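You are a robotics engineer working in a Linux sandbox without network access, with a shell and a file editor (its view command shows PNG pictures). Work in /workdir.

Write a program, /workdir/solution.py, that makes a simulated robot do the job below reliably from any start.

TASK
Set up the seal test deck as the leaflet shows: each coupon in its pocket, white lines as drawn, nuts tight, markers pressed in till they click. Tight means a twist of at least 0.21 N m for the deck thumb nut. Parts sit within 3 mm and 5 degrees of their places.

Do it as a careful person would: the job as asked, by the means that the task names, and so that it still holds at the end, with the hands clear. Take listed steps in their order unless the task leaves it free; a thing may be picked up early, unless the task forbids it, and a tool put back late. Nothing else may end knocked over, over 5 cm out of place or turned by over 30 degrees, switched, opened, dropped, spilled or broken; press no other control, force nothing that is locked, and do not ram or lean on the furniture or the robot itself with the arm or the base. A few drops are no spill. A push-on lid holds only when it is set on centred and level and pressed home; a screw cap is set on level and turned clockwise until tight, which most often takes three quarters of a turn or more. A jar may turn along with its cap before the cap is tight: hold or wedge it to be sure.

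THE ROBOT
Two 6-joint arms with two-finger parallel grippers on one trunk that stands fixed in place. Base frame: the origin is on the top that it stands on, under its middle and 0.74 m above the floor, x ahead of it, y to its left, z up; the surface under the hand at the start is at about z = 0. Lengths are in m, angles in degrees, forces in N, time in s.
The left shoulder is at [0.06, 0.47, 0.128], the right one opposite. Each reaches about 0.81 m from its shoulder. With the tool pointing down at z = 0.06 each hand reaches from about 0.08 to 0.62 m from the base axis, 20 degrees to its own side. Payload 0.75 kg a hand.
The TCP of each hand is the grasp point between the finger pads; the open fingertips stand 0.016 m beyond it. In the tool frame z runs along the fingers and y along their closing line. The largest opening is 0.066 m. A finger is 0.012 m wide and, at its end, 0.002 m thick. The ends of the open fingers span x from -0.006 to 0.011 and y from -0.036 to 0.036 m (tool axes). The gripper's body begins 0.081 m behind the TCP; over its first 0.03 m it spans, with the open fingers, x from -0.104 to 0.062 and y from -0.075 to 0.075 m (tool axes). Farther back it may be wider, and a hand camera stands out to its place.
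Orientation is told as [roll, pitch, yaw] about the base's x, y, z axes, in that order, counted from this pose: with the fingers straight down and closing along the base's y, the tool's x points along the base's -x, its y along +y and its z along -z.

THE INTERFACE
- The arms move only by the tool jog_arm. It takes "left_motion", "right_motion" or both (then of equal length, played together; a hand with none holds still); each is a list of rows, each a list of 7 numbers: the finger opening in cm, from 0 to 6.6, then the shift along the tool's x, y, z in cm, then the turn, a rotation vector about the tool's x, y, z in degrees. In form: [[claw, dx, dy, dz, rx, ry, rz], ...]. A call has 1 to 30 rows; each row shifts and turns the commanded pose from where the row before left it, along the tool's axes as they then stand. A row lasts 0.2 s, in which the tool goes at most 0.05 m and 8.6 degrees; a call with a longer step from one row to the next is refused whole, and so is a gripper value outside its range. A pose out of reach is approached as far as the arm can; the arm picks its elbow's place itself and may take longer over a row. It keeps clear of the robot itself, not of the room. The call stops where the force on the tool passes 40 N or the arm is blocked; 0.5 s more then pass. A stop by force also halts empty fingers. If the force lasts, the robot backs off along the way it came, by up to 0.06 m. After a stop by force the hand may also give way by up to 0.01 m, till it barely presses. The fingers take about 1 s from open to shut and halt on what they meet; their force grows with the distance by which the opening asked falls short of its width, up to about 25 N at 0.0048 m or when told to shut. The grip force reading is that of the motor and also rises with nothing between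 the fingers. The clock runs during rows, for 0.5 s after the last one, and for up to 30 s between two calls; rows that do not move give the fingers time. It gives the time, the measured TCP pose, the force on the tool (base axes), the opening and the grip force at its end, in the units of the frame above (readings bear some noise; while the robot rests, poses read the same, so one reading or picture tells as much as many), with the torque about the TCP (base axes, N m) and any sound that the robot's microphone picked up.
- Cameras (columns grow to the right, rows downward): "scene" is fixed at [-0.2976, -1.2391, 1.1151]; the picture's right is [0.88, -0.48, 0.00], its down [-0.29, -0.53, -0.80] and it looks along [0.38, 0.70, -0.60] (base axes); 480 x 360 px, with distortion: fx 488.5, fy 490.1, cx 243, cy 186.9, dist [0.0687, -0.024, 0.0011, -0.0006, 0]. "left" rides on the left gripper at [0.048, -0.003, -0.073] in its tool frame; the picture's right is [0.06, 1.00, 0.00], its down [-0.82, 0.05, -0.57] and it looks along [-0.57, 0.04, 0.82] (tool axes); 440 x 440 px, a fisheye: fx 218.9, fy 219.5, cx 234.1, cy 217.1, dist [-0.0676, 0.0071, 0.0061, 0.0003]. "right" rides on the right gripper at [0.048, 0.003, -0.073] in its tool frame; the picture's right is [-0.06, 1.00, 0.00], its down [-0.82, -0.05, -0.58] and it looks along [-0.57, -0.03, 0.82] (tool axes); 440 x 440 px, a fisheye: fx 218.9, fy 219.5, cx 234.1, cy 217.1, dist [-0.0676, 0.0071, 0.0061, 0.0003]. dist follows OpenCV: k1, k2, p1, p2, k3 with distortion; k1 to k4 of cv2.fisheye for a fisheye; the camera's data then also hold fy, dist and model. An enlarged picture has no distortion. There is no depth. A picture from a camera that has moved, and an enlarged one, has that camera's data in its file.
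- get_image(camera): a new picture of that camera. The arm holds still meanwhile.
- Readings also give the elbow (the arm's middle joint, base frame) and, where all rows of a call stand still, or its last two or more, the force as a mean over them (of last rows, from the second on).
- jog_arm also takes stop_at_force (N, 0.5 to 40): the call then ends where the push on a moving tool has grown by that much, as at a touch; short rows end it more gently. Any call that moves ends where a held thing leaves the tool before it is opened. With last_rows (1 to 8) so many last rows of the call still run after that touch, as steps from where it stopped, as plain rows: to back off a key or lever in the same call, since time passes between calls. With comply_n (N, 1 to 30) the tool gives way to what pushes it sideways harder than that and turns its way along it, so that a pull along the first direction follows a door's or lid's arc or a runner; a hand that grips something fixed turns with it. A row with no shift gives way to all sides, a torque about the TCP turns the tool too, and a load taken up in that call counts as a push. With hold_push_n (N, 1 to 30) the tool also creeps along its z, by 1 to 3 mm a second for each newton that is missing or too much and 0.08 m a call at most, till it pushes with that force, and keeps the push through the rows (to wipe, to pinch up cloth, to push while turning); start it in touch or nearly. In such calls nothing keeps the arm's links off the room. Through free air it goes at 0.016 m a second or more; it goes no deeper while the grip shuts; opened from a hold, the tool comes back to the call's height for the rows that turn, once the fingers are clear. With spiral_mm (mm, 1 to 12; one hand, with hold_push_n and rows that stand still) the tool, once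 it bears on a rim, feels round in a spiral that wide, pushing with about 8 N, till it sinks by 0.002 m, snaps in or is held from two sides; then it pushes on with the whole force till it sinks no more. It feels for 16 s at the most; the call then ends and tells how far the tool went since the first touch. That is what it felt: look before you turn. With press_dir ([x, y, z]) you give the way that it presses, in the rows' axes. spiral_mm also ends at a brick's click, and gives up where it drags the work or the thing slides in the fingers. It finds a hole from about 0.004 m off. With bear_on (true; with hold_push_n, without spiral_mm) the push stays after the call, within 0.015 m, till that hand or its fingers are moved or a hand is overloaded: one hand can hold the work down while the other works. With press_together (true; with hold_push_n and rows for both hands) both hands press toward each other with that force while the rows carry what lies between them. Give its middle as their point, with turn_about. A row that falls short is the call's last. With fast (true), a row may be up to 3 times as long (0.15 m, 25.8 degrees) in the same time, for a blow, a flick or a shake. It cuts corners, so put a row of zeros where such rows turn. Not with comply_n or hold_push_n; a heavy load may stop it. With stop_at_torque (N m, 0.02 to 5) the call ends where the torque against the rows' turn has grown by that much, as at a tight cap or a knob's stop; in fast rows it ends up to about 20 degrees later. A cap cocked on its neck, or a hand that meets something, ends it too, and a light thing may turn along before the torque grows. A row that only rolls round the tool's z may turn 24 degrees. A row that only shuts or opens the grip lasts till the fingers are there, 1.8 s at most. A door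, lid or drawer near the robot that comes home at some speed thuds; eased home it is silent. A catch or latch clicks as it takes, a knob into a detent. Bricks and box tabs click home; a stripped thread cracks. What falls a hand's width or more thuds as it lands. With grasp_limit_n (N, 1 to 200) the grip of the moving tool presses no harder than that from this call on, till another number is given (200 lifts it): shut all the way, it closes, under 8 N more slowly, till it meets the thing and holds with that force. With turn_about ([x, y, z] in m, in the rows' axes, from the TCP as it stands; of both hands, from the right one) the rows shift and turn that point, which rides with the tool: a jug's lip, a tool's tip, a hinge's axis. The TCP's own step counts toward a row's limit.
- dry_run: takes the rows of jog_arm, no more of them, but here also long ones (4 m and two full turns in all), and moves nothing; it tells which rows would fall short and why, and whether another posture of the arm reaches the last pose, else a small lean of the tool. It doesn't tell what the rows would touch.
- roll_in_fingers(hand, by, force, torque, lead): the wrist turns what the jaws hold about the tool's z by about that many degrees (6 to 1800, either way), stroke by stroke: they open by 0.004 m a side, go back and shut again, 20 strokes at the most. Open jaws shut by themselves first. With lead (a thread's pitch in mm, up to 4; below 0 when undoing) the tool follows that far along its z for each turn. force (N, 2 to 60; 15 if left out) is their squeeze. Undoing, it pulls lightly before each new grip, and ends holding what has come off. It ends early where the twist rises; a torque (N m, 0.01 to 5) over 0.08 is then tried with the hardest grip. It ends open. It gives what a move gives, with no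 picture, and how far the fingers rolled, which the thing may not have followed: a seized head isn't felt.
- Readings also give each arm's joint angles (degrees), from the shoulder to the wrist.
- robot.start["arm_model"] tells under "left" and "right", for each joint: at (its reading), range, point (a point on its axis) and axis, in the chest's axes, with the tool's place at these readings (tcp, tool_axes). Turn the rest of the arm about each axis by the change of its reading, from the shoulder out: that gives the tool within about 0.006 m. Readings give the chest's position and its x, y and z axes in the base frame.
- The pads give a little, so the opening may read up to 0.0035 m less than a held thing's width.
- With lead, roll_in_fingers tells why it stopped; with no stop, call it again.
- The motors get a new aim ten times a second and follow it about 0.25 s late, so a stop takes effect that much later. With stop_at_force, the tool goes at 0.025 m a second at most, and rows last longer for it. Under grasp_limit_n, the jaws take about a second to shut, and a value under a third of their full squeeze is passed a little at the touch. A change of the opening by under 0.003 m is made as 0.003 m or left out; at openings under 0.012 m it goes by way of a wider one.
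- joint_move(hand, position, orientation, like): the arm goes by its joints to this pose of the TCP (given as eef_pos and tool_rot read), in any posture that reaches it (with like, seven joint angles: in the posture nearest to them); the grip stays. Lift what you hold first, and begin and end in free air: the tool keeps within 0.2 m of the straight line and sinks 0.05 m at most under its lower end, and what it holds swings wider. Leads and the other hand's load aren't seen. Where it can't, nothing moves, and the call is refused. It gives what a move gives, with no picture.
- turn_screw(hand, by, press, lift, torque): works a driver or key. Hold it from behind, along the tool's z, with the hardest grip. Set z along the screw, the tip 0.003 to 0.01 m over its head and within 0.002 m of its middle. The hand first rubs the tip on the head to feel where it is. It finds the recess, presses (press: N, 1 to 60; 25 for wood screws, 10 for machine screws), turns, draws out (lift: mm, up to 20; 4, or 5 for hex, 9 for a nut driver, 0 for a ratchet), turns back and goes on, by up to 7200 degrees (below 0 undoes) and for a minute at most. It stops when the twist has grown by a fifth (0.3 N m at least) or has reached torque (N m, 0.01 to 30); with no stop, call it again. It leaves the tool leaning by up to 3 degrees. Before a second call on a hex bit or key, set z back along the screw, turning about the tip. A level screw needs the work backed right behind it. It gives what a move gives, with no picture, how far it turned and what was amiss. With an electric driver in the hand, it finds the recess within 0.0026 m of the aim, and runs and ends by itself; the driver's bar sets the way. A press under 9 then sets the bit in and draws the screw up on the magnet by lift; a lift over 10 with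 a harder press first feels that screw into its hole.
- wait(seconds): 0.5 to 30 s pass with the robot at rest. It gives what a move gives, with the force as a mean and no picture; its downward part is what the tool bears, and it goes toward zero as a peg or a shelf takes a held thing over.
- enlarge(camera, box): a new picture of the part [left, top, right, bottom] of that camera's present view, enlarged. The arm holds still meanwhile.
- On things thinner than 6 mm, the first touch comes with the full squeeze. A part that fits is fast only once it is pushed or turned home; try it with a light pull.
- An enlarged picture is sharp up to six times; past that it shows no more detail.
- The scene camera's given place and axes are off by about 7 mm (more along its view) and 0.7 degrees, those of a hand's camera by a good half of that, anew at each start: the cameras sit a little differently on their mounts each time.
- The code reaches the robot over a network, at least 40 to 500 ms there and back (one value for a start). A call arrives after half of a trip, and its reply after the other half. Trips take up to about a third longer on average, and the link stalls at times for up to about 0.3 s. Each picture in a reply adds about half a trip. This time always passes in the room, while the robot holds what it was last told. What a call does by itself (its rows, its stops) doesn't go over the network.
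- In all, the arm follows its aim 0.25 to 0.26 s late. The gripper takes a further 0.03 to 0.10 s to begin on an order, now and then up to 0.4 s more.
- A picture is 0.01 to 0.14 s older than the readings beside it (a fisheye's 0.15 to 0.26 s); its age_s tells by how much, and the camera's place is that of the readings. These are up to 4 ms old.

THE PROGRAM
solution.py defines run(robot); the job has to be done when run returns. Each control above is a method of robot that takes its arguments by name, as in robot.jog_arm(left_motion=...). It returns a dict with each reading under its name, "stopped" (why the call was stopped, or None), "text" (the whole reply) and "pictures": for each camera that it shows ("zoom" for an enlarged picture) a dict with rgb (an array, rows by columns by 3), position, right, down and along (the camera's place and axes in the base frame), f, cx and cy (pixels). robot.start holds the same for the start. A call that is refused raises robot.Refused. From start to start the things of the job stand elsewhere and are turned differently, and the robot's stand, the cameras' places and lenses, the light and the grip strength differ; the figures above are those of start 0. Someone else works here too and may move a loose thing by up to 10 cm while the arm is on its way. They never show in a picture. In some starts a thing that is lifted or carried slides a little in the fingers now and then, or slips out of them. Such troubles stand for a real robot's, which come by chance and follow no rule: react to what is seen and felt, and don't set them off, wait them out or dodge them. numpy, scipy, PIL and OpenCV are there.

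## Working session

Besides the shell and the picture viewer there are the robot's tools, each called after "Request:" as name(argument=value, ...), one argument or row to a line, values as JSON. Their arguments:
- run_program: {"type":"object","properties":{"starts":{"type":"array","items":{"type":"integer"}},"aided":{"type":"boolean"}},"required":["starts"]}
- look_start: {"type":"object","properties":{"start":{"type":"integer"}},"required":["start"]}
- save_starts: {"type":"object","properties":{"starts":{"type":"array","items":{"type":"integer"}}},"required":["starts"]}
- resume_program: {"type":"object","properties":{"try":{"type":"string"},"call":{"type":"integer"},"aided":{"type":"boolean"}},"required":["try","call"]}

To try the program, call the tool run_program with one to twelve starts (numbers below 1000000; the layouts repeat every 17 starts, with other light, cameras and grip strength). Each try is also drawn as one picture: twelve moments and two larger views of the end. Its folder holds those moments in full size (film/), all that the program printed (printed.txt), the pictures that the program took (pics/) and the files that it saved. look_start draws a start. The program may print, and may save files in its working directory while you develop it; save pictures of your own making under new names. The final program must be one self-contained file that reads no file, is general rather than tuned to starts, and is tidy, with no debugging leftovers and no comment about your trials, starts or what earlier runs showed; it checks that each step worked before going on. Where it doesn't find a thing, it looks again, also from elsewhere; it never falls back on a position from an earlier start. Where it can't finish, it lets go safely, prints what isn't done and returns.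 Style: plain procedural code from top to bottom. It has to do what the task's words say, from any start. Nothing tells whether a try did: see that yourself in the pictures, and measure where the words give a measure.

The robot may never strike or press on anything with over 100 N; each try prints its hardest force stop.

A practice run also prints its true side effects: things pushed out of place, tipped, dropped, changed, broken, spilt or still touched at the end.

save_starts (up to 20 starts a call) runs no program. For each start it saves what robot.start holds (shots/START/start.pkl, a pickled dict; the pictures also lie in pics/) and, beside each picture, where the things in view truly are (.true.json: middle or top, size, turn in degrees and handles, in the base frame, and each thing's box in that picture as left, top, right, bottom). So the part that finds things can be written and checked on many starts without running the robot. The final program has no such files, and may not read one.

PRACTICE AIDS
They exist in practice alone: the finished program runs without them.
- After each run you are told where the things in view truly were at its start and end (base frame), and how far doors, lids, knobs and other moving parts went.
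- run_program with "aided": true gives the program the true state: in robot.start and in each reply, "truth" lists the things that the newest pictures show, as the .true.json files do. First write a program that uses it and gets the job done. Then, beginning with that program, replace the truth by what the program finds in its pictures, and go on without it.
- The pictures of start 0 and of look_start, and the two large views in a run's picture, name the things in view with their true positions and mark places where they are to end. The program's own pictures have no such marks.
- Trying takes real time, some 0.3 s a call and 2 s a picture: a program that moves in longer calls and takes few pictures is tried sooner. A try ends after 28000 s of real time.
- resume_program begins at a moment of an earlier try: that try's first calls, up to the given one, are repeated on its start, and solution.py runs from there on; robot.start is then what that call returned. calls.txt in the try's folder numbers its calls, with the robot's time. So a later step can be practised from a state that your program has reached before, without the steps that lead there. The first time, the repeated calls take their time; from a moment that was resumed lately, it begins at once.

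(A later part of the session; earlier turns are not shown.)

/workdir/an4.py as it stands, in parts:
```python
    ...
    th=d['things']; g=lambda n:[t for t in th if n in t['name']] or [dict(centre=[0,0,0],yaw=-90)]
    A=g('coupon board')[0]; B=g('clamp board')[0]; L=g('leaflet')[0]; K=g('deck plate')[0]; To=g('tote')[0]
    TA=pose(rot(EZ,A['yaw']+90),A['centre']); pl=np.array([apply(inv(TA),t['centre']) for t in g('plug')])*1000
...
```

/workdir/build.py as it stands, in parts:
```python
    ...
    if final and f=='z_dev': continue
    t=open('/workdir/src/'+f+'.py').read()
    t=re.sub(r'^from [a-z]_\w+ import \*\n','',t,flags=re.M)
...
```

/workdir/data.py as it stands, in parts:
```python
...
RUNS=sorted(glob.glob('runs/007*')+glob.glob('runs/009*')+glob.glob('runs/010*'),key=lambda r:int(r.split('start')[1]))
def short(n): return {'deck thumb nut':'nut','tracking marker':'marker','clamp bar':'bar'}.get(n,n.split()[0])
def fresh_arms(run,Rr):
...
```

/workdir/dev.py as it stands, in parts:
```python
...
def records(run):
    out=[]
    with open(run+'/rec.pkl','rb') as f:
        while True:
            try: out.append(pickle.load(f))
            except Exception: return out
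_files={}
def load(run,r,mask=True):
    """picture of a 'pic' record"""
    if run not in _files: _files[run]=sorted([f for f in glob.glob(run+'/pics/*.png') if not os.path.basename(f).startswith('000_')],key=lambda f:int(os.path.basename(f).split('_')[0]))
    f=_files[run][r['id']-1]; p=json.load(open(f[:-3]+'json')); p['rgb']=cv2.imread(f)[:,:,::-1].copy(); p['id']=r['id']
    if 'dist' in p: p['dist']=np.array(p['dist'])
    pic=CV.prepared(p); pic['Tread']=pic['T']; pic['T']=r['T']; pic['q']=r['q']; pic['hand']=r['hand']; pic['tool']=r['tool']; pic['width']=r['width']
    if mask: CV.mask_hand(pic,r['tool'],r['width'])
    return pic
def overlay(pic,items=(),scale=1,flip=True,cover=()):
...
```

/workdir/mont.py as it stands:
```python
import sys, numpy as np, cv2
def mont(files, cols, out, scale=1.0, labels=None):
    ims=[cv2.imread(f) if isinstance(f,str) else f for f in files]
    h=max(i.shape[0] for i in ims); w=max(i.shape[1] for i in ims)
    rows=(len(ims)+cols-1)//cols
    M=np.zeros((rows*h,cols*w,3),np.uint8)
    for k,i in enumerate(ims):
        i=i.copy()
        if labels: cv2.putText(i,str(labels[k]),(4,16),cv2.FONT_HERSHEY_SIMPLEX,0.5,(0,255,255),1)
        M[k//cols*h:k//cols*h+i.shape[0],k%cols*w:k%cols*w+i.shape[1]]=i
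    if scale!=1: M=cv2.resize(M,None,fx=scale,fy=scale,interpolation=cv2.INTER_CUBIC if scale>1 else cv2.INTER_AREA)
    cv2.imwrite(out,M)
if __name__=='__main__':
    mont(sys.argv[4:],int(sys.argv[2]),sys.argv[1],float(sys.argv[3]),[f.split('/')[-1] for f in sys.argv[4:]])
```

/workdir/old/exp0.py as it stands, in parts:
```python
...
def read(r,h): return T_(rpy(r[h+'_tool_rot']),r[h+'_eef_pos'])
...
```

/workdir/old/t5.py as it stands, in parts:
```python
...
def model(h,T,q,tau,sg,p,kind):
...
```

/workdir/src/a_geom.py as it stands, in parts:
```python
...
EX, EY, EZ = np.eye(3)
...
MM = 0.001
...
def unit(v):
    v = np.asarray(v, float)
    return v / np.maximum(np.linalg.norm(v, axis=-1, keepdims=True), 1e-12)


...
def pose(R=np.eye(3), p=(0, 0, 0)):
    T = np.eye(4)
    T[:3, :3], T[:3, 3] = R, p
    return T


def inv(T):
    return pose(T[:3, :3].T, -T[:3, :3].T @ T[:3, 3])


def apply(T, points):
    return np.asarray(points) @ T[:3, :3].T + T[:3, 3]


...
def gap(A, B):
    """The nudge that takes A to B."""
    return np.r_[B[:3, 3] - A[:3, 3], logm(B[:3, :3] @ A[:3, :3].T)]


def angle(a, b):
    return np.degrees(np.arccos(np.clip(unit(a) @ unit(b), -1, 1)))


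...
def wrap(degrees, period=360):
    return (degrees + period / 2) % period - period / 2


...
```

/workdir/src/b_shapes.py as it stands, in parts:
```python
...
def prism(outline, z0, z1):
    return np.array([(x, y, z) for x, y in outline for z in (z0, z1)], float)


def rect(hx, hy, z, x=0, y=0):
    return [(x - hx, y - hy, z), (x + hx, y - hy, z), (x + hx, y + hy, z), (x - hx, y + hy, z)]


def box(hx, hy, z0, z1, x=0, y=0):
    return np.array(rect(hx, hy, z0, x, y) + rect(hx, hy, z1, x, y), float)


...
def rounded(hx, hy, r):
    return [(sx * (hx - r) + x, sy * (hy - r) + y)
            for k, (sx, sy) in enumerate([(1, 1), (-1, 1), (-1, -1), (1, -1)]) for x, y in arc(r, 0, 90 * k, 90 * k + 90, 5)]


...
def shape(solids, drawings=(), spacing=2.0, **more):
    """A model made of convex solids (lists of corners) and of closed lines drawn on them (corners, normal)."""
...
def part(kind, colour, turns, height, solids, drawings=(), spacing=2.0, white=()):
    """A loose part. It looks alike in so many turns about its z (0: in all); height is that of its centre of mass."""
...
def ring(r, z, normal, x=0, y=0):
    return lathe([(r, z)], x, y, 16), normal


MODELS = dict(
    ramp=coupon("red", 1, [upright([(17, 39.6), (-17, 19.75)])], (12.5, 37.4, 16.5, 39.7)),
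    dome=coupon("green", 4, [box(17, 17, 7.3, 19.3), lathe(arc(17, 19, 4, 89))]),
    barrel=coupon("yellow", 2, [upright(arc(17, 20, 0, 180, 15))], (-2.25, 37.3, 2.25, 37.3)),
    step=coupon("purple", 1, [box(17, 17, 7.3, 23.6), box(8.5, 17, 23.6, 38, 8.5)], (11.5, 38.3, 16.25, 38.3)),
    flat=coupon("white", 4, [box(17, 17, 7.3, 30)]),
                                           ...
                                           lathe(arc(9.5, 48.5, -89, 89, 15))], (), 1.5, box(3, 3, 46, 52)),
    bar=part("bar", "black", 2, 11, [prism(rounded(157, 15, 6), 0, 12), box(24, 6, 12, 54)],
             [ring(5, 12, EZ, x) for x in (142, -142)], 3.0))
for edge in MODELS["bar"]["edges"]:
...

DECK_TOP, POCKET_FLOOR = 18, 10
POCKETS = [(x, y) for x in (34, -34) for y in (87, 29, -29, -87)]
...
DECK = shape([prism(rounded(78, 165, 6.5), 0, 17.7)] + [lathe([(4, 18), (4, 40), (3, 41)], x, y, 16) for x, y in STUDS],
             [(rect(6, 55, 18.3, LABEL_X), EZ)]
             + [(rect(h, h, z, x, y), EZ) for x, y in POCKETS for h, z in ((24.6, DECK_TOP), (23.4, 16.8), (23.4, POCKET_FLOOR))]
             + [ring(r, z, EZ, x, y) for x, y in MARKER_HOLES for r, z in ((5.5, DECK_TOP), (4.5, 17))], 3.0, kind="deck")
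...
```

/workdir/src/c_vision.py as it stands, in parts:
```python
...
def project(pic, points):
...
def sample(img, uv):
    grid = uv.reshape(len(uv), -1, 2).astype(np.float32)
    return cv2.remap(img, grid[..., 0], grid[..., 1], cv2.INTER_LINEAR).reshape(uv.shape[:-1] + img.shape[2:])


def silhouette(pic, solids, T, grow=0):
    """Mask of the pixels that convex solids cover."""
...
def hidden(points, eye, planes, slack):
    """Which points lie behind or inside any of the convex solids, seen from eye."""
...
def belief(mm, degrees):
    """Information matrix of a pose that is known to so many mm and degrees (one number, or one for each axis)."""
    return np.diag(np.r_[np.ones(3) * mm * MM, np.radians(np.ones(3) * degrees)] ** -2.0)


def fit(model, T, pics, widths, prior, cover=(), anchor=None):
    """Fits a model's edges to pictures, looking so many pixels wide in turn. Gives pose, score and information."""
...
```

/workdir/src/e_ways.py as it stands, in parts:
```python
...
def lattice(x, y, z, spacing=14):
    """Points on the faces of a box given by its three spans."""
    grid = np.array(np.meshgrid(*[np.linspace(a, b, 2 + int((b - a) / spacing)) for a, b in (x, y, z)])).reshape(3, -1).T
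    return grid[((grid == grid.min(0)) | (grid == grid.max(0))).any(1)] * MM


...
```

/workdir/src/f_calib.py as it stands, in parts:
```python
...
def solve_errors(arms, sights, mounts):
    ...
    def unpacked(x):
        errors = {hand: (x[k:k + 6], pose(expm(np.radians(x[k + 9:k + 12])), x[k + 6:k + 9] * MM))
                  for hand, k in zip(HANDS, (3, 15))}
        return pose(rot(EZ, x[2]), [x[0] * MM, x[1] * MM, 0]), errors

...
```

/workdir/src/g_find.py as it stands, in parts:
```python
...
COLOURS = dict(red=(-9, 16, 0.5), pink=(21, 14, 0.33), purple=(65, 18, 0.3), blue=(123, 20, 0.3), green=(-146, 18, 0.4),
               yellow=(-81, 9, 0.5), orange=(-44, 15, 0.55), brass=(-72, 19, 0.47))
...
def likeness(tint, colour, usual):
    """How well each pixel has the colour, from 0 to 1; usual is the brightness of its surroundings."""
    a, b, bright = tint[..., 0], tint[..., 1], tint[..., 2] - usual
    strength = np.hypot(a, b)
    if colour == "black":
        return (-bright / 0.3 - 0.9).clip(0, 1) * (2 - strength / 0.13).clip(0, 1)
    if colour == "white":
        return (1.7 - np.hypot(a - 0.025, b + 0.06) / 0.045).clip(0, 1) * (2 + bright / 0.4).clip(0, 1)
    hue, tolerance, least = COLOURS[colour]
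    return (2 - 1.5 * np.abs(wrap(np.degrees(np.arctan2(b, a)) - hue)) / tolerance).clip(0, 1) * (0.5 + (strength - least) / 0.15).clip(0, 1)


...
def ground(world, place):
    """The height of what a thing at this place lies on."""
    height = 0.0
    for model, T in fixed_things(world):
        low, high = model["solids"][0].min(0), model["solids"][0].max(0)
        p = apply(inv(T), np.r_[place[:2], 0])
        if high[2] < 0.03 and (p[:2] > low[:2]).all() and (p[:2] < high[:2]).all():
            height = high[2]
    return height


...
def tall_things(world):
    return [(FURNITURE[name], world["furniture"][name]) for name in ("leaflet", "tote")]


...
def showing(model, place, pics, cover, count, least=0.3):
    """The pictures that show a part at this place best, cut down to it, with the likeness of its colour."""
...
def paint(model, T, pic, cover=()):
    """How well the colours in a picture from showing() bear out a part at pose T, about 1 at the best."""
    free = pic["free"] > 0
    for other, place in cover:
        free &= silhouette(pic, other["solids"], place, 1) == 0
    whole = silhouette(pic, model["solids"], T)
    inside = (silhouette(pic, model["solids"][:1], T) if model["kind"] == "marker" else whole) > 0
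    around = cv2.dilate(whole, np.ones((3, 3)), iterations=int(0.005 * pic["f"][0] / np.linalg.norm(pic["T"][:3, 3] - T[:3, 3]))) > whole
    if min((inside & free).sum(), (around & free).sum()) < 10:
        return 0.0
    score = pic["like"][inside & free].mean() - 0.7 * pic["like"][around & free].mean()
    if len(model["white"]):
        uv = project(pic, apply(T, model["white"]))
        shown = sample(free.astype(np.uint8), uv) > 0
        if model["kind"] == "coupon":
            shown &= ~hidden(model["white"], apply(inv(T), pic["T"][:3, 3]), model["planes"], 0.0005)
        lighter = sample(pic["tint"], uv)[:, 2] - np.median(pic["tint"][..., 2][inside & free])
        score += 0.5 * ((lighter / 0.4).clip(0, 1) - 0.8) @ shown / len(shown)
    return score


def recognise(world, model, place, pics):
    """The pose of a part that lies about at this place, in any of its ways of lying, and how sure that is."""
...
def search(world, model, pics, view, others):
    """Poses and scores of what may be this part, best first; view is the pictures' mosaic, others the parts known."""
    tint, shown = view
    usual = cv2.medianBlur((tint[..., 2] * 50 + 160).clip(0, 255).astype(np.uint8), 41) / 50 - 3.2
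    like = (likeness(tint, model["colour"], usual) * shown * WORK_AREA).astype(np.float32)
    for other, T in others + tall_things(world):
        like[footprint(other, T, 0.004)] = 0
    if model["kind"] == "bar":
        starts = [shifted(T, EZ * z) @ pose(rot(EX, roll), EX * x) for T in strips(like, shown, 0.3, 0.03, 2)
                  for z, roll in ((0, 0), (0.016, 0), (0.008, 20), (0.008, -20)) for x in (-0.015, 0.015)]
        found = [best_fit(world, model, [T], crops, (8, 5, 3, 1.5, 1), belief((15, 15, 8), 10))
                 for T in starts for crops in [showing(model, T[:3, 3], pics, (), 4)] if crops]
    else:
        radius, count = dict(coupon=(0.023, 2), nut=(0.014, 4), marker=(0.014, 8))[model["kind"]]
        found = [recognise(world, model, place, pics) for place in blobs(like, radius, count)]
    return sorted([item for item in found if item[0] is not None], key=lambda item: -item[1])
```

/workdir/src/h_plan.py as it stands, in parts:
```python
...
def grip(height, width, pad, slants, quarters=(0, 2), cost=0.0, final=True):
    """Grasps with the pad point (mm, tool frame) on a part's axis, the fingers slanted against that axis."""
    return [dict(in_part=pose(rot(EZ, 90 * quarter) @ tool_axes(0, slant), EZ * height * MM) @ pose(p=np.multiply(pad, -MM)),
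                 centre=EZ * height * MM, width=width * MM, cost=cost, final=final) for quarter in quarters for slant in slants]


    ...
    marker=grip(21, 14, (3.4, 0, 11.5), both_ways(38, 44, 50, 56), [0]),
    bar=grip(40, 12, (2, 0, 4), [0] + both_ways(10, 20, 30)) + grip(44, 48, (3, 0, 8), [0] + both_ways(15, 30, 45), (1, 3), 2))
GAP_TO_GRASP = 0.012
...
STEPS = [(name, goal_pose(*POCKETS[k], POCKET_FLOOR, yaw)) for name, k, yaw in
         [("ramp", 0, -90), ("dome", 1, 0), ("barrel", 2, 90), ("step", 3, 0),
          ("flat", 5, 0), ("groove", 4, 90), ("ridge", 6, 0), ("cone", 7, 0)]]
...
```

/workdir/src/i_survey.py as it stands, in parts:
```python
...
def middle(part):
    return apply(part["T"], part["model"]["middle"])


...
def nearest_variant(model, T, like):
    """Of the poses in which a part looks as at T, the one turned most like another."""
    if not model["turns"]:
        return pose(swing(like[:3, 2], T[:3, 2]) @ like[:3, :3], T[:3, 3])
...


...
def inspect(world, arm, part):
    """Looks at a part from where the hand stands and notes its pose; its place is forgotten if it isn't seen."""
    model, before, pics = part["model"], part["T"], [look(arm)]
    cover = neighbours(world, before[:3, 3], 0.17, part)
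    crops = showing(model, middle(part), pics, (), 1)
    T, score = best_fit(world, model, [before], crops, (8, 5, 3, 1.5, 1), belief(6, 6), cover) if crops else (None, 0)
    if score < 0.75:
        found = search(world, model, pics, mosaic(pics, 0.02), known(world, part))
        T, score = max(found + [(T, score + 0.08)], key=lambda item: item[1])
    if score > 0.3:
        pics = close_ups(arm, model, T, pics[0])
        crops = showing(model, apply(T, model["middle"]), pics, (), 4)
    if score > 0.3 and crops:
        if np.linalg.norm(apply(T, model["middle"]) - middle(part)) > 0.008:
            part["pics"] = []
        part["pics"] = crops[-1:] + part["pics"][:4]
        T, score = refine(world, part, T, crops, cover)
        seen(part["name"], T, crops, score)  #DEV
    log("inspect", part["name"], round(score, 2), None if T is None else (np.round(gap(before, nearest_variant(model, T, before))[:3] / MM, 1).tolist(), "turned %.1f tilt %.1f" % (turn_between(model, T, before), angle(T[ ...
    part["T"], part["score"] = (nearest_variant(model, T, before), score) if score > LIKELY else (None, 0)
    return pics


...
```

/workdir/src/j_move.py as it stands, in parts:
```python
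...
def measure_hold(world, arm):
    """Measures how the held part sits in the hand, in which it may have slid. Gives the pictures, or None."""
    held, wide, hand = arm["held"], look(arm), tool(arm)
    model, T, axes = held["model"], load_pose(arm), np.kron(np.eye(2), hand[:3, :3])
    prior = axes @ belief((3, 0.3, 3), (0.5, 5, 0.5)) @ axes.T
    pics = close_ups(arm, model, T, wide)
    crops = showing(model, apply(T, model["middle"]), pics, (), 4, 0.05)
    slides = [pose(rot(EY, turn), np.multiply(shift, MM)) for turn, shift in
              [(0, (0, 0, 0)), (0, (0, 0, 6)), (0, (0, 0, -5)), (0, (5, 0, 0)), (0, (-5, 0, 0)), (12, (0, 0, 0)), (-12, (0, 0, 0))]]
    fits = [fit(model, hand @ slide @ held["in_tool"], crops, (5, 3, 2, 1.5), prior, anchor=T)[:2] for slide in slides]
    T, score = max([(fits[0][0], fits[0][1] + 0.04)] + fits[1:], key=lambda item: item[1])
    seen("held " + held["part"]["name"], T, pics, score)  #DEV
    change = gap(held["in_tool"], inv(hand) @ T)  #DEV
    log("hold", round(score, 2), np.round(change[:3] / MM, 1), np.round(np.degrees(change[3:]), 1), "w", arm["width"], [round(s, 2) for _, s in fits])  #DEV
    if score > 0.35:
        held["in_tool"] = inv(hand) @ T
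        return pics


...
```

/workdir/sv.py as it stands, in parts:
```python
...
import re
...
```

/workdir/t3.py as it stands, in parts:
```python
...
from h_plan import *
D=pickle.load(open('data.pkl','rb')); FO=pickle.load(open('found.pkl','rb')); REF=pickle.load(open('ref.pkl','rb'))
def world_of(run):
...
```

View /workdir/v/a.png

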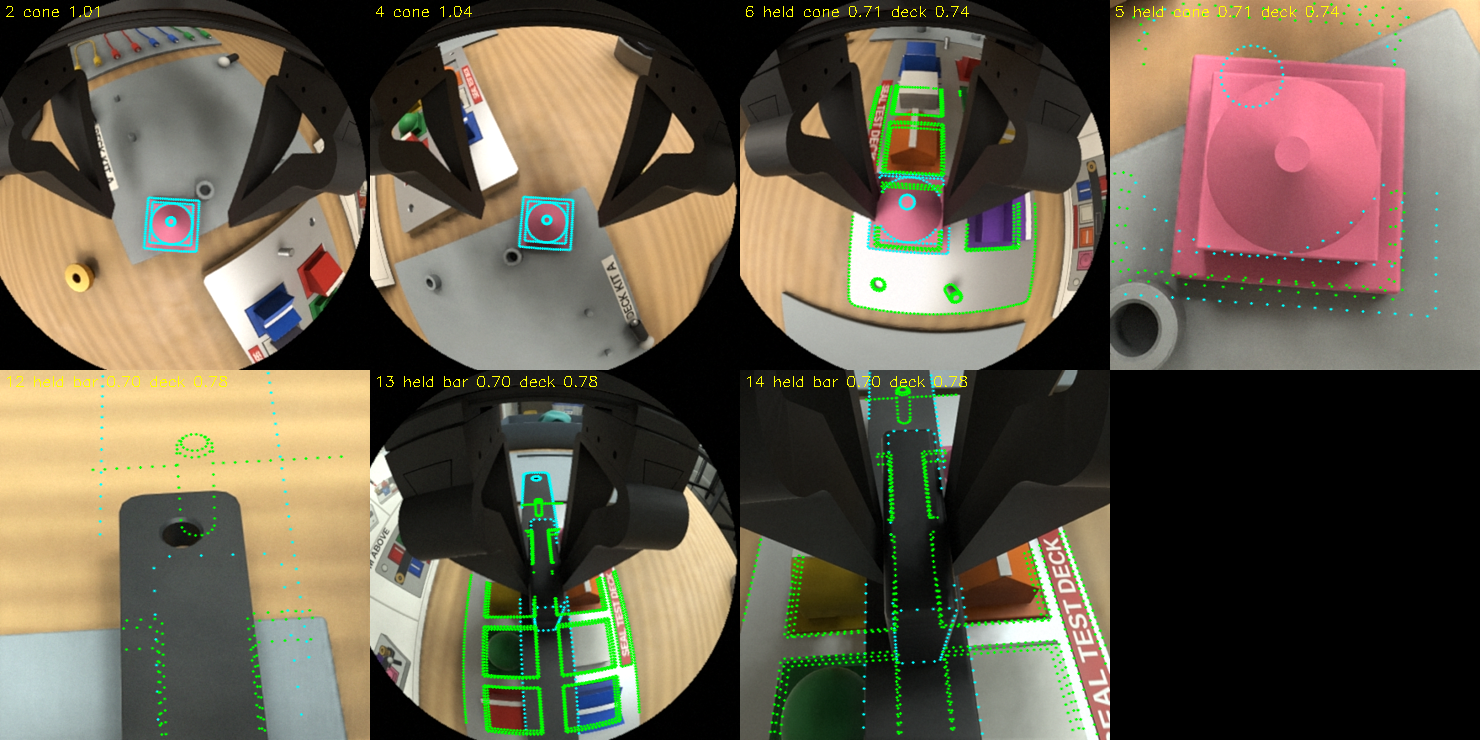

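```bash
cd /workdir && ls runs/012_start34/pics | head -8; python3 - <<'E'
import sys; sys.path.insert(0,'/workdir')
from dev import *
for r in records('runs/012_start34'):
    if r['kind']=='call' and r['name']=='roll_in_fingers':
        print([l for l in r['reply']['text'].split('\n') if not l.startswith(('right_','chest','t:')) and 'angles' not in l and 'elbow' not in l]); print([k for k in r['reply'] if not k.startswith(('left_','right_','chest'))])
E
```

```text
430_zoom.json
430_zoom.png
434_left.json
434_left.png
435_zoom.json
435_zoom.png
453_left.json
453_left.png
['left_eef_pos: [0.3733, 0.128, 0.0554]', 'left_tool_rot: [-1.3, -0.8, -83.6]', 'left_wrist_force: [-0.2, 1.0, -0.2]', 'left_mean force: [-0.98, 0.88, -0.19]', 'left_moment: [-0.02, 0.0, 0.01]', 'left_gripper_width: 0.0408', 'left_gripper_force: 0.3', 'stops so far: 1, the hardest at 41 N', 'fingers rolled: 720.0', 'strokes: 6']
['stopped', 'text', 't', 'stops so far', 'fingers rolled', 'strokes']
['left_eef_pos: [0.3724, 0.1285, 0.0486]', 'left_tool_rot: [-1.3, -0.7, -81.7]', 'left_wrist_force: [0.9, -1.3, -0.8]', 'left_mean force: [1.35, -1.32, 0.3]', 'left_moment: [-0.01, -0.01, 0.02]', 'left_gripper_width: 0.0398', 'left_gripper_force: 0.1', 'stops so far: 1, the hardest at 41 N', 'fingers rolled: 720.0', 'strokes: 6']
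['stopped', 'text', 't', 'stops so far', 'fingers rolled', 'strokes']
['left_eef_pos: [0.3733, 0.1252, 0.0469]', 'left_tool_rot: [-1.5, -1.1, -58.9]', 'left_wrist_force: [-0.3, -0.2, 0.7]', 'left_mean force: [0.0, -0.09, -0.26]', 'left_moment: [0.04, 0.01, -0.06]', 'left_gripper_width: 0.066', 'left_gripper_force: 0.0', 'stops so far: 1, the hardest at 41 N', 'fingers rolled: 376.0', 'strokes: 5', 'stopped: the twist at the wrist rose to the torque asked for']
['stopped', 'text', 't', 'stops so far', 'fingers rolled', 'strokes']
```

```bash
cd /workdir && python3 - <<'E'
s=open('dev.py').read()
s=s.replace("""    f=_files[run][r['id']-1];""","""    if run not in _off: _off[run]=len(_files[run])-max(x['id'] for x in records(run) if x['kind']=='pic') if not glob.glob(run+'/pics/000_*') else 0
    f=_files[run][r['id']-1+_off[run]];""").replace("_files={}","_files={}; _off={}")
open('dev.py','w').write(s)
E
python3 sv.py 012_start34 18,19,21,23,31,33,34,35 370; python3 - <<'E'
import sys; sys.path.insert(0,'/workdir')
from dev import *
print([r['reply']['stopped'] for r in records('runs/012_start34') if r['kind']=='call' and r['name']=='roll_in_fingers'])
E
grep "find nut" runs/011_start34/log.txt
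```

```text
[None, None, 'the twist at the wrist rose to the torque asked for']
[70 130s p34] find nut [([550.0, 286.0, 26.0], 173, np.float64(0.72)), ([188.0, 184.0, -1.0], 6, np.float64(0.69))]
[70 130s p34] find nut [([550.0, 286.0, 26.0], 172, np.float64(0.72)), ([188.0, 184.0, -1.0], 6, np.float64(0.69))]
```

View /workdir/v/a.png

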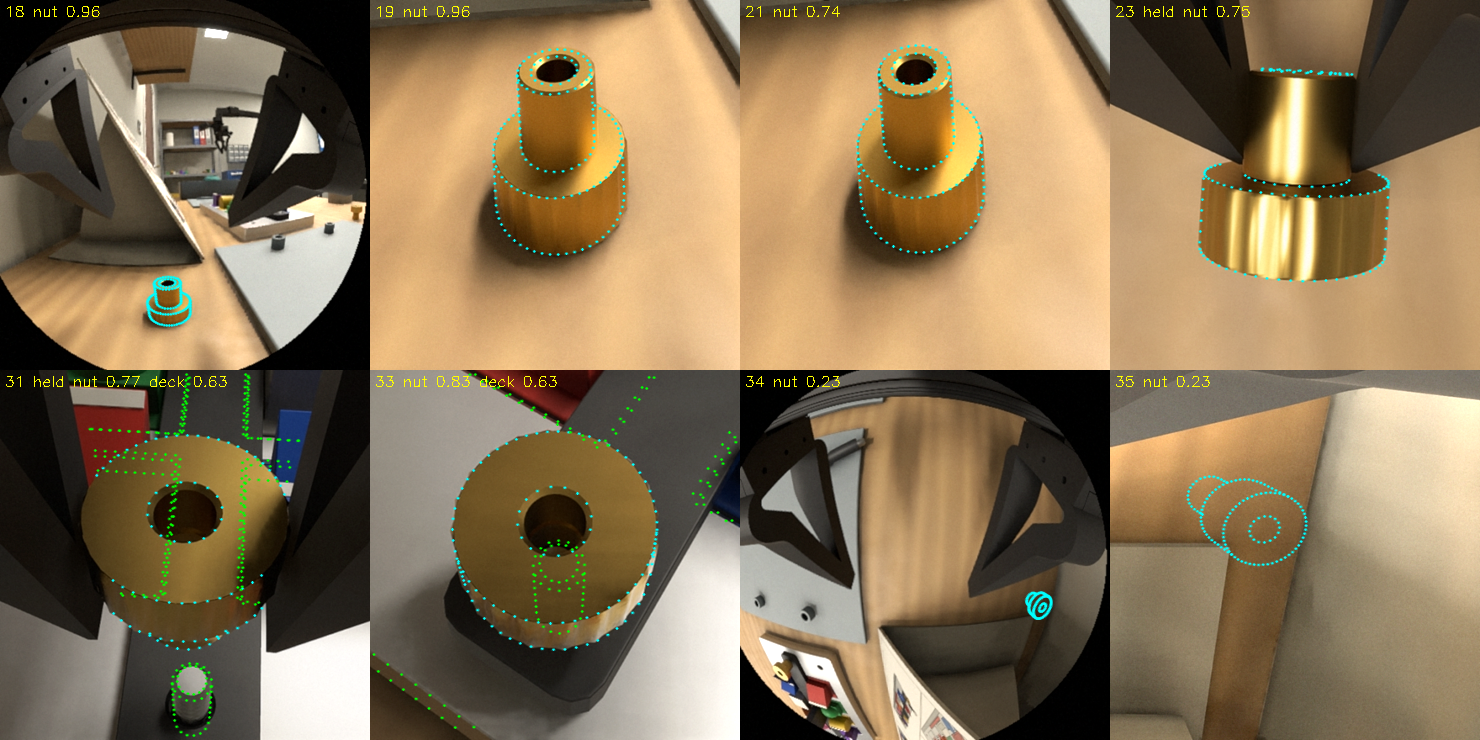

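```bash
cd /workdir && cat >> dev.py <<'E'
def state_at(run,call):
    """world and arms as last saved before this call"""
    import b_shapes as B
    r=[r for r in records(run) if r['kind']=='state' and r['call']<=call][-1]
    for p in r['world']['parts']: p['model']=B.MODELS[p['name']]
    return r['world'],r['arms']
def pics_in(run,a,b,arms):
    out=[load(run,r) for r in records(run) if r['kind']=='pic' and a<=r['id']<=b]
    for p in out: p['tint']-=np.float32(arms[p['hand']]['grey'])
    return out
E
cat > /tmp/a.py <<'E'
import sys; sys.path.insert(0,'/workdir')
from dev import *
from i_survey import *
run='runs/012_start34'; world,arms=state_at(run,600); pics=pics_in(run,36,51,arms); m=MODELS['nut']
print([a['grey'] for a in arms.values()])
T=pose(p=[0.188,0.185,-0.002]); crops=showing(m,apply(T,m['middle']),pics,tall_things(world),4); ims=[]
for c in crops:
    U,e,_=fit(m,T,[c],(5,3,1.5,1),belief(8,8)); print(c['id'],round(e,2),round(paint(m,U,c),2),c['tint'][silhouette(c,m['solids'],U)>0].mean(0))
    ims+=[overlay(c,[(m,U)],250/max(c['free'].shape)),cv2.rotate(cv2.resize(np.dstack([c['like']*255]*3).astype(np.uint8),(250,250)),cv2.ROTATE_180)]
mont(ims,6,'v/a.png')
print(recognise(world,m,np.array([0.188,0.185,0.02]),pics)[1])
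E
python3 /tmp/a.py
```

```text
[array([ 0.0285, -0.0507,  5.1837]), array([-0.0366, -0.0366,  4.9445])]
36 0.47 -0.01 [ 0.0295 -0.1388  0.1397]
37 0.44 -0.04 [ 0.0272 -0.0936  0.1503]
43 0.46 0.24 [ 0.1186 -0.3257 -0.2288]
45 0.48 0.83 [ 0.2708 -0.6337 -0.3668]
0.3925475367461895
```

View /workdir/v/a.png

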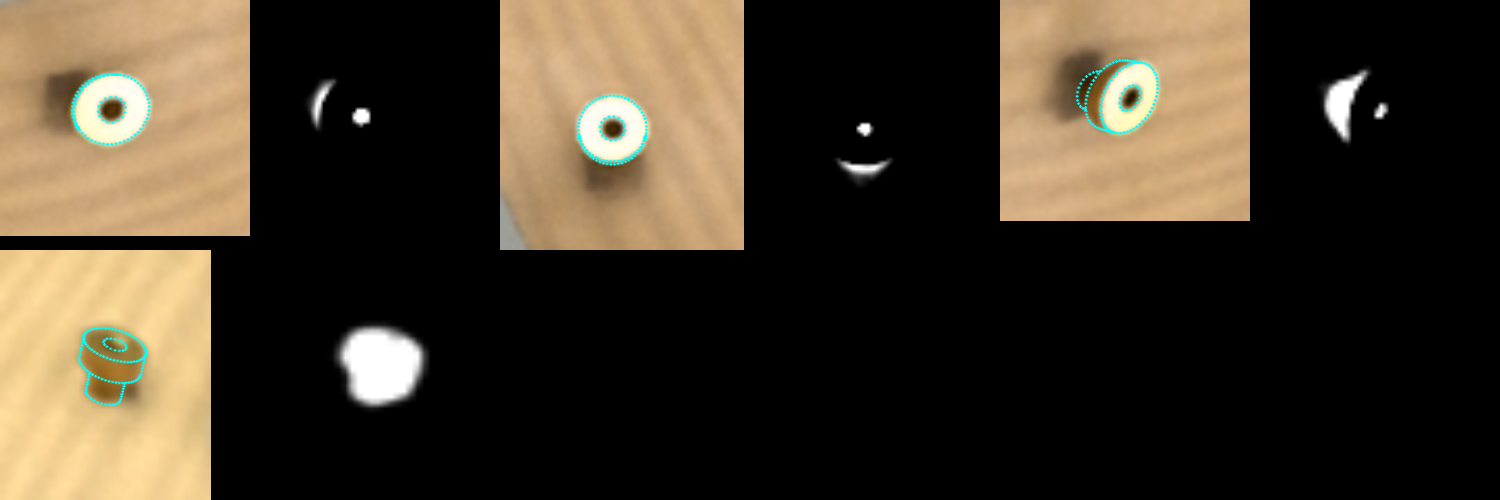

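```bash
cd /workdir && cat > ed.py <<'E'
def sub(f,a,b,c=1):
    p='/workdir/src/'+f+'.py' if '.' not in f else '/workdir/'+f
    s=open(p).read(); assert s.count(a)>=1,(f,a); open(p,'w').write(s.replace(a,b) if c==0 else s.replace(a,b,c))
def swap(f,name,text):
    """replaces a whole top-level function"""
    import re
    p='/workdir/src/'+f+'.py'; s=open(p).read()
    m=re.search(r'^def %s\(.*?(?=^\S|\Z)'%name,s,flags=re.M|re.S); assert m,(f,name)
    end=m.end(); tail=s[end:]
    open(p,'w').write(s[:m.start()]+(text.strip('\n')+'\n'+('\n\n' if tail else '') if text.strip() else '')+tail)
E
python3 - <<'E'
from ed import *
sub('g_find','''    return (2 - 1.5 * np.abs(wrap(np.degrees(np.arctan2(b, a)) - hue)) / tolerance).clip(0, 1) * (0.5 + (strength - least) / 0.15).clip(0, 1)
''','''    like = (2 - 1.5 * np.abs(wrap(np.degrees(np.arctan2(b, a)) - hue)) / tolerance).clip(0, 1) * (0.5 + (strength - least) / 0.15).clip(0, 1)
    glare = (bright / 0.1 - 1.6).clip(0, 1) * (1 - b / 0.06).clip(0, 1)
    return np.maximum(like, glare) if colour == "brass" else like
''')
sub('g_find','nut=(0.014, 4), marker=(0.014, 8))','nut=(0.014, 7), marker=(0.014, 9))')
sub('g_find','''    return sorted([item for item in found if item[0] is not None], key=lambda item: -item[1])''','''    taken = [apply(T, other["middle"]) for other, T in others]
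    found = [(T, score) for T, score in found if T is not None and all(np.linalg.norm(apply(T, model["middle"]) - p) > 0.014 for p in taken)]
    return sorted(found, key=lambda item: -item[1])''')
sub('g_find','height = high[2]','height = high[2] + T[2, 3]')
sub('f_calib','[x[0] * MM, x[1] * MM, 0]), errors','np.array([x[0], x[1], DECK_FEET]) * MM), errors')
sub('b_shapes','DECK_TOP, POCKET_FLOOR = 18, 10','DECK_FEET, DECK_TOP, POCKET_FLOOR = 2, 18, 10')
E
export OMP_NUM_THREADS=1 OPENBLAS_NUM_THREADS=1; python3 /tmp/a.py; python3 t2.py | sed -E 's/tote \[[^]]*\]//; s/(ramp|dome|barr|step|groo|ridg|cone) [01]\.[0-9]+ //g' | cut -c1-200
```

```text
[array([ 0.0285, -0.0507,  5.1837]), array([-0.0366, -0.0366,  4.9445])]
36 0.78 0.7 [ 0.0295 -0.1388  0.1397]
37 0.71 0.65 [ 0.0273 -0.0936  0.151 ]
43 0.67 0.66 [ 0.1175 -0.3252 -0.2238]
45 0.48 0.83 [ 0.2708 -0.6337 -0.3668]
0.9005099413951174
18  flat 0.81 bar 0.66 !1mm,15d nut 1.06 nut 0.97 mark 0.95 mark 0.89 (0.46) 16s
17  flat 0.98 (0.73) bar 0.85 nut 0.97 nut 0.76 mark 0.96 mark 0.74 18s
19  flat 0.90 bar 0.76 nut 1.00 nut 0.97 mark 0.89 mark 0.84 11s
20  flat 0.88 bar 0.79 nut 1.03 nut 0.92 mark 0.84 mark 0.78 20s
21  flat 0.80 bar 0.71 nut 0.91 nut 0.91 mark 0.93 mark 0.87 22s
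22  flat 0.86 bar 0.80 nut 1.00 nut 0.98 mark 0.85 mark 0.83 20s
23 !6mm,14d flat 0.88 bar 0.84 (0.54) nut 0.98 nut 0.94 mark 0.84 mark 0.52 !421mm,81d (0.47) 17s
24  flat 0.94 bar 0.83 nut 0.91 nut 0.88 mark 0.83 mark 0.81 14s
25  flat 0.97 (0.48) bar 0.72 nut 0.99 nut 0.97 mark 0.83 mark 0.82 14s
26  flat 0.91 bar 0.73 nut 0.91 nut 0.88 mark 0.84 mark 0.77 14s
27  flat 0.98 bar 0.77 !1mm,15d nut 0.93 nut 0.92 mark 0.88 mark 0.84 13s
28  flat 0.85 bar 0.79 nut 0.95 nut 0.90 mark 0.85 mark 0.85 18s
29  flat 0.77 (0.67) bar 0.75 nut 1.00 nut 0.94 mark 0.92 mark 0.75 !1mm,15d 14s
30  flat 0.89 bar 0.79 !9mm,23d nut 1.01 nut 0.57 !5mm,113d mark 0.88 mark 0.81 14s
31  flat 0.83 bar 0.79 nut 1.01 nut 0.91 mark 0.84 mark 0.76 12s
32  flat 0.83 bar 0.71 nut 1.04 nut 0.95 mark 0.85 mark 0.75 (0.70) 11s
33  flat 0.95 bar 0.71 nut 0.87 nut 0.86 mark 0.85 mark 0.72 10s
```

```bash
cd /workdir && cat > /tmp/a.py <<'E'
import sys; sys.path.insert(0,'/workdir')
from dev import *
from i_survey import *
import b_shapes as B
run='runs/012_start34'; world,arms=state_at(run,500); R=records(run)
sets=[]
for ids in ((9,11),(12,14),(15,17)):
    pics=pics_in(run,*ids,arms); T=[r for r in R if r['kind']=='seen' and 'bar' in r['name'] and ids[1] in r['ids']][0]['T']; sets.append((pics,T))
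deck=[r for r in R if r['kind']=='seen' and r['name']=='deck' and 17 in r['ids']][0]['T']
def mk(p):
    m=part("bar","black",2,11,[prism(rounded(p['L'],p['W'],p['r']),0,p['H']),box(p['hl'],p['hw'],p['H'],p['hh'])],[ring(p['R'],p['H'],EZ,x) for x in (142,-142)],3.0)
    for e in m['edges']: e[13]*=0.3 if abs(e[3])>0.99 and e[2]<0.0125 else 2
    return m
def ev(p,show=False):
    m=mk(p); tot=0; ims=[]
    for k,(pics,T) in enumerate(sets):
        crops=showing(m,apply(T,m['middle']),pics,(),4,0.05)
        if k==2: T=nearest_variant(m,deck@STEPS[8][1],T)
        U,s,_=fit(m,T,crops,(4,2,1.5,1),belief(3,2) if k<2 else belief((1,1,0.01),0.01)); tot+=s
        if show: print(k,round(s,2),gap(T,U)[:3]*1000,np.degrees(gap(T,U)[3:])); ims+=[overlay(c,[(m,U)],370/max(c['free'].shape)) for c in crops if c['k'] is None]
    if show: mont(ims,4,'v/a.png')
    return tot
p=dict(L=157,W=15,r=6,H=12,hl=24,hw=6,hh=54,R=5); best=ev(p); print(best)
for it in range(2):
    for k in ('hw','hh','hl','W','L','H','R','r'):
        for v in [p[k]+d for d in (-2,-1,-.5,.5,1,2)]:
            q=dict(p,**{k:v}); s=ev(q)
            if s>best+0.003: best,p=s,q
    print(p,best)
ev(p,True)
E
export OMP_NUM_THREADS=1 OPENBLAS_NUM_THREADS=1; python3 /tmp/a.py
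```

```text
Traceback (most recent call last):
  File "/tmp/a.py", line 8, in <module>
    pics=pics_in(run,*ids,arms); T=[r for r in R if r['kind']=='seen' and 'bar' in r['name'] and ids[1] in r['ids']][0]['T']; sets.append((pics,T))
                                   ~~~~~~~~~~~~~~~~~~~~~~~~~~~~~~~~~~~~~~~~~~~~~~~~~~~~~~~~~~~~~~~~~~~~~~~~~~~~~~~~~^^^
IndexError: list index out of range
```

View /workdir/v/a.png

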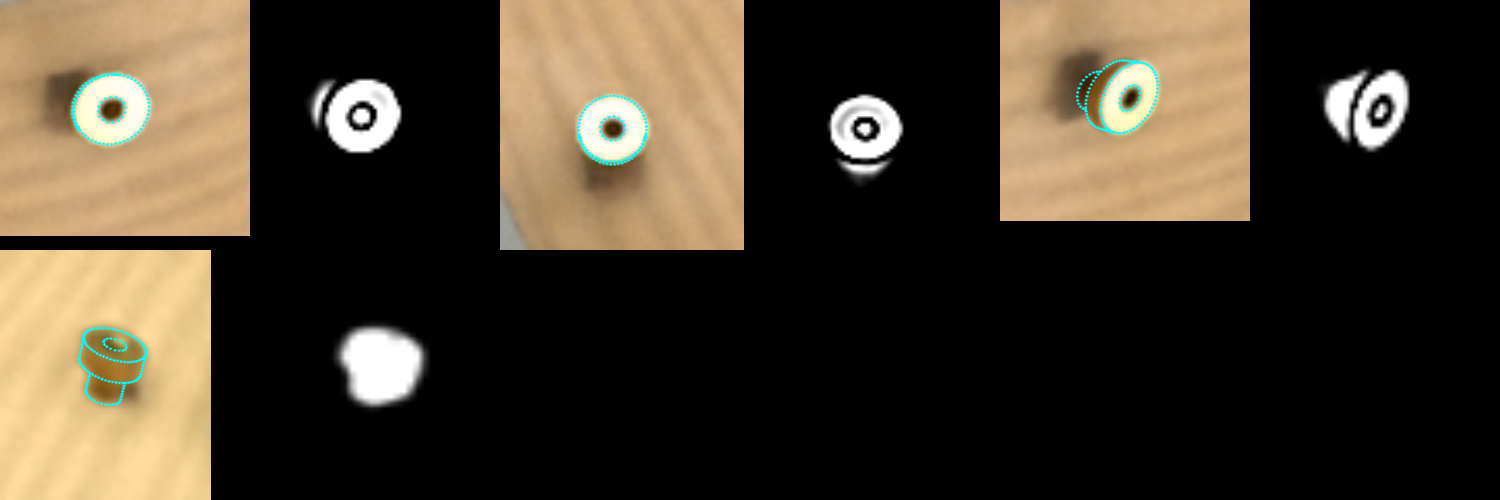

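```bash
cd /workdir && sed -i "s/and ids\[1\] in r\['ids'\]/and ids[0] in r['ids']/" /tmp/a.py; export OMP_NUM_THREADS=1 OPENBLAS_NUM_THREADS=1; python3 /tmp/a.py && echo ok
```

```text
1.582981806186125
{'L': 156, 'W': 15, 'r': 8, 'H': 12.5, 'hl': 24, 'hw': 6.5, 'hh': 56, 'R': 4} 1.8343527097332277
{'L': 156.5, 'W': 15, 'r': 6, 'H': 12.5, 'hl': 24, 'hw': 6.5, 'hh': 56.5, 'R': 4} 1.8480869595849478
0 0.68 [ 0.6183  0.1319 -2.985 ] [ 0.5701 -0.5771  0.0418]
1 0.68 [ 0.1733 -0.7504 -2.6553] [-0.6193 -0.7098  0.1948]
2 0.49 [ 0.1025  1.9624 -0.0014] [ 0.0004  0.0024 -0.001 ]
ok
```

View /workdir/v/a.png

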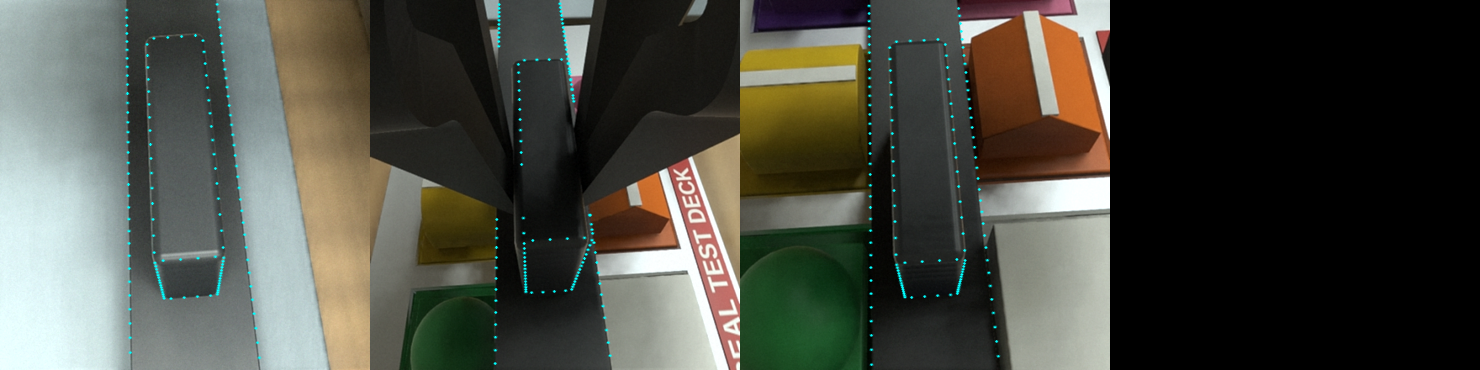

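```bash
cd /workdir && python3 - <<'E'
from ed import *
swap('g_find','cropped','''
def cropped(model, place, pics):
    """Pictures cut down to a part at this place, with the likeness of its colour."""
    crops = []
    for pic in pics:
        uv = project(pic, place + box(1, 1, -1, 1) * (np.ptp(model["hull"], axis=0).max() / 2 + 0.02))
        (u0, v0), (u1, v1) = (np.clip(p, 0, pic["free"].shape[::-1]).astype(int) for p in (uv.min(0), uv.max(0)))
        crop = dict(pic, c=pic["c"] - [u0, v0], **{key: pic[key][v0:v1, u0:u1] for key in ("rgb", "gx", "gy", "tint", "free")})
        if crop["free"].sum() > 100:
            usual = np.percentile(crop["tint"][..., 2][crop["free"] > 0], 60)
            crop["like"] = likeness(crop["tint"], model["colour"], usual).astype(np.float32)
            crop["trust"] = 0.15 if model["kind"] == "bar" else 0.75 if model["kind"] == "coupon" and model["colour"] in COLOURS else 0.4
            crops.append(crop)
    return crops
''')
swap('g_find','showing','''
def showing(model, place, pics, cover, count):
    """So many pictures that show a part at this place best, cropped."""
    probes, found = place + lattice((-1, 1), (-1, 1), (0, 0), 1) / MM * min(np.ptp(model["hull"], axis=0).max() / 2, 0.04), []
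    for pic in pics:
        eye = pic["T"][:3, 3]
        clear = sample(pic["free"], project(pic, probes)) > 0
        for other, T in cover:
            clear &= ~hidden(apply(inv(T), probes), apply(inv(T), eye), other["planes"], 0.001)
        if clear.mean() > 0.3 and angle(eye - place, EZ) < 70:
            found.append((clear.mean() ** 2 * np.sqrt(unit(eye - place)[2]) * pic["f"][0] / np.linalg.norm(eye - place), pic))
    return cropped(model, place, [pic for _, pic in sorted(found, key=lambda item: -item[0])[:count]])
''')
sub('g_find','a picture from showing()','a cropped picture')
sub('i_survey','crops = showing(model, middle(part), pics, (), 1)','crops = cropped(model, middle(part), pics)')
sub('i_survey','crops = showing(model, apply(T, model["middle"]), pics, (), 4)','crops = cropped(model, apply(T, model["middle"]), pics)')
sub('j_move','crops = showing(model, apply(T, model["middle"]), pics, (), 4, 0.05)','crops = cropped(model, apply(T, model["middle"]), pics)')
s=open('/tmp/a.py').read()
s=s.replace("showing(m,apply(T,m['middle']),pics,(),4,0.05)","cropped(m,apply(T,m['middle']),pics)")
s=s.replace("box(p['hl'],p['hw'],p['H'],p['hh'])]","np.vstack([prism(rounded(p['hl'],p['hw'],p['b']),p['H'],p['hh']-p['b']),rect(p['hl']-p['b'],p['hw']-p['b'],p['hh'])])]")
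s=s.replace("hw=6,hh=54,R=5)","hw=7,hh=54,R=5,b=1.5)").replace("('hw','hh','hl','W','L','H','R','r')","('hw','hl','hh','W','L','H','R','r','b')").replace("q=dict(p,**{k:v}); s=ev(q)","q=dict(p,**{k:v}); s=ev(q) if v>0 else 0")
open('/tmp/a.py','w').write(s)
import pickle
D=pickle.load(open('data.pkl','rb')); print([ (t['name'],t['size']) for t in list(D.values())[0]['things'] if t['name'] in('clamp bar','deck plate','tracking marker','deck thumb nut')])
E
export OMP_NUM_THREADS=1 OPENBLAS_NUM_THREADS=1; python3 /tmp/a.py && echo ok
```

```text
[('deck plate', [0.33, 0.156, 0.041]), ('clamp bar', [0.314, 0.03, 0.054]), ('deck thumb nut', [0.029, 0.029, 0.027]), ('tracking marker', [0.019, 0.019, 0.058]), ('deck thumb nut', [0.029, 0.029, 0.027]), ('tracking marker', [0.019, 0.019, 0.058])]
1.3454121382882913
{'L': 157, 'W': 15, 'r': 6.5, 'H': 12.5, 'hl': 26, 'hw': 7, 'hh': 54, 'R': 3, 'b': 1.5} 1.7236200648057776
{'L': 157.5, 'W': 15, 'r': 6.0, 'H': 12.5, 'hl': 25.5, 'hw': 7, 'hh': 54.5, 'R': 1, 'b': 1.5} 1.7601277687993309
0 0.63 [ 2.2885  0.1959 -3.4935] [ 0.8    -0.5962  0.125 ]
1 0.64 [ 0.0488 -1.3717 -2.0817] [-0.6552  0.5178  0.1928]
2 0.48 [-0.1533  1.2995 -0.0002] [-0.0015 -0.0016 -0.004 ]
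ok
```

View /workdir/v/a.png

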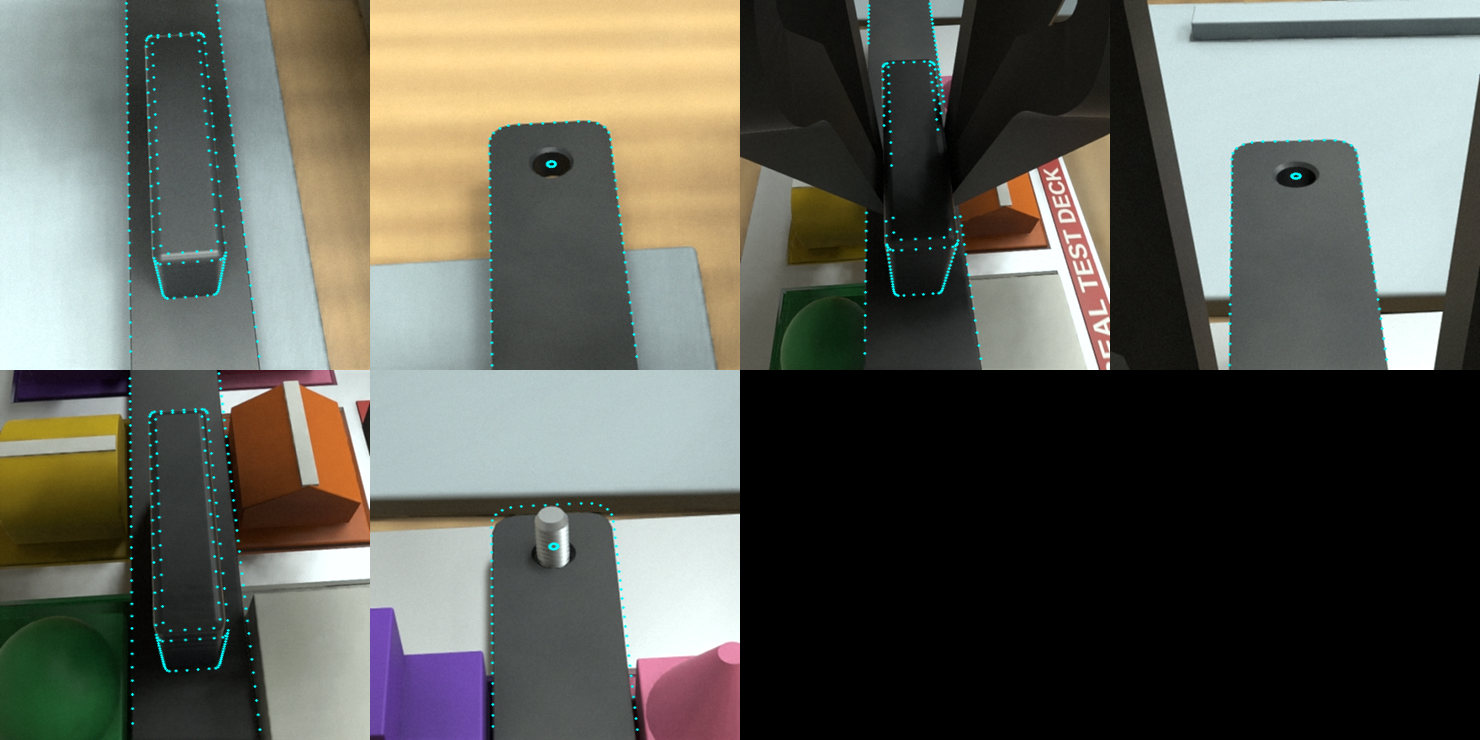

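```bash
cd /workdir && python3 - <<'E'
from ed import *
sub('b_shapes','''[prism(rounded(157, 15, 6), 0, 12), box(24, 6, 12, 54)],
             [ring(5, 12, EZ, x) for x in (142, -142)], 3.0))''','''[prism(rounded(157, 15, 6), 0, 12), box(25, 6.7, 12, 54)], (), 3.0))''')
sub('h_plan','bar=grip(40, 12,','bar=grip(40, 14,'); sub('h_plan','grip(44, 48,','grip(44, 50,')
E
cat > /tmp/b.py <<'E'
import sys; sys.path.insert(0,'/workdir')
from dev import *
from i_survey import *
run='runs/012_start34'; world,arms=state_at(run,500); R=records(run)
pics=pics_in(run,15,17,arms); deck=[r for r in R if r['kind']=='seen' and r['name']=='deck' and 17 in r['ids']][0]['T']
m=MODELS['bar']; T=deck@STEPS[8][1]; cover=[(m,T)]+[(p['model'],p['T']) for p in world['parts'][:8]]
crops=cropped(m,T[:3,3],pics); U,s,_=fit(m,T,crops,(6,4,2,1.5,1),belief(3,2)); print(s,gap(T,U)[:3]*1000,np.degrees(gap(T,U)[3:]))
mont([overlay(p,[(DECK,deck),(m,U)],700/max(p['free'].shape)) for p in (pics[0],pics[2])],2,'v/a.png')
E
python3 /tmp/b.py
```

```text
0.5888628864765427 [ 0.2719  0.406  -2.374 ] [ 0.1247 -0.0602 -0.1045]
```

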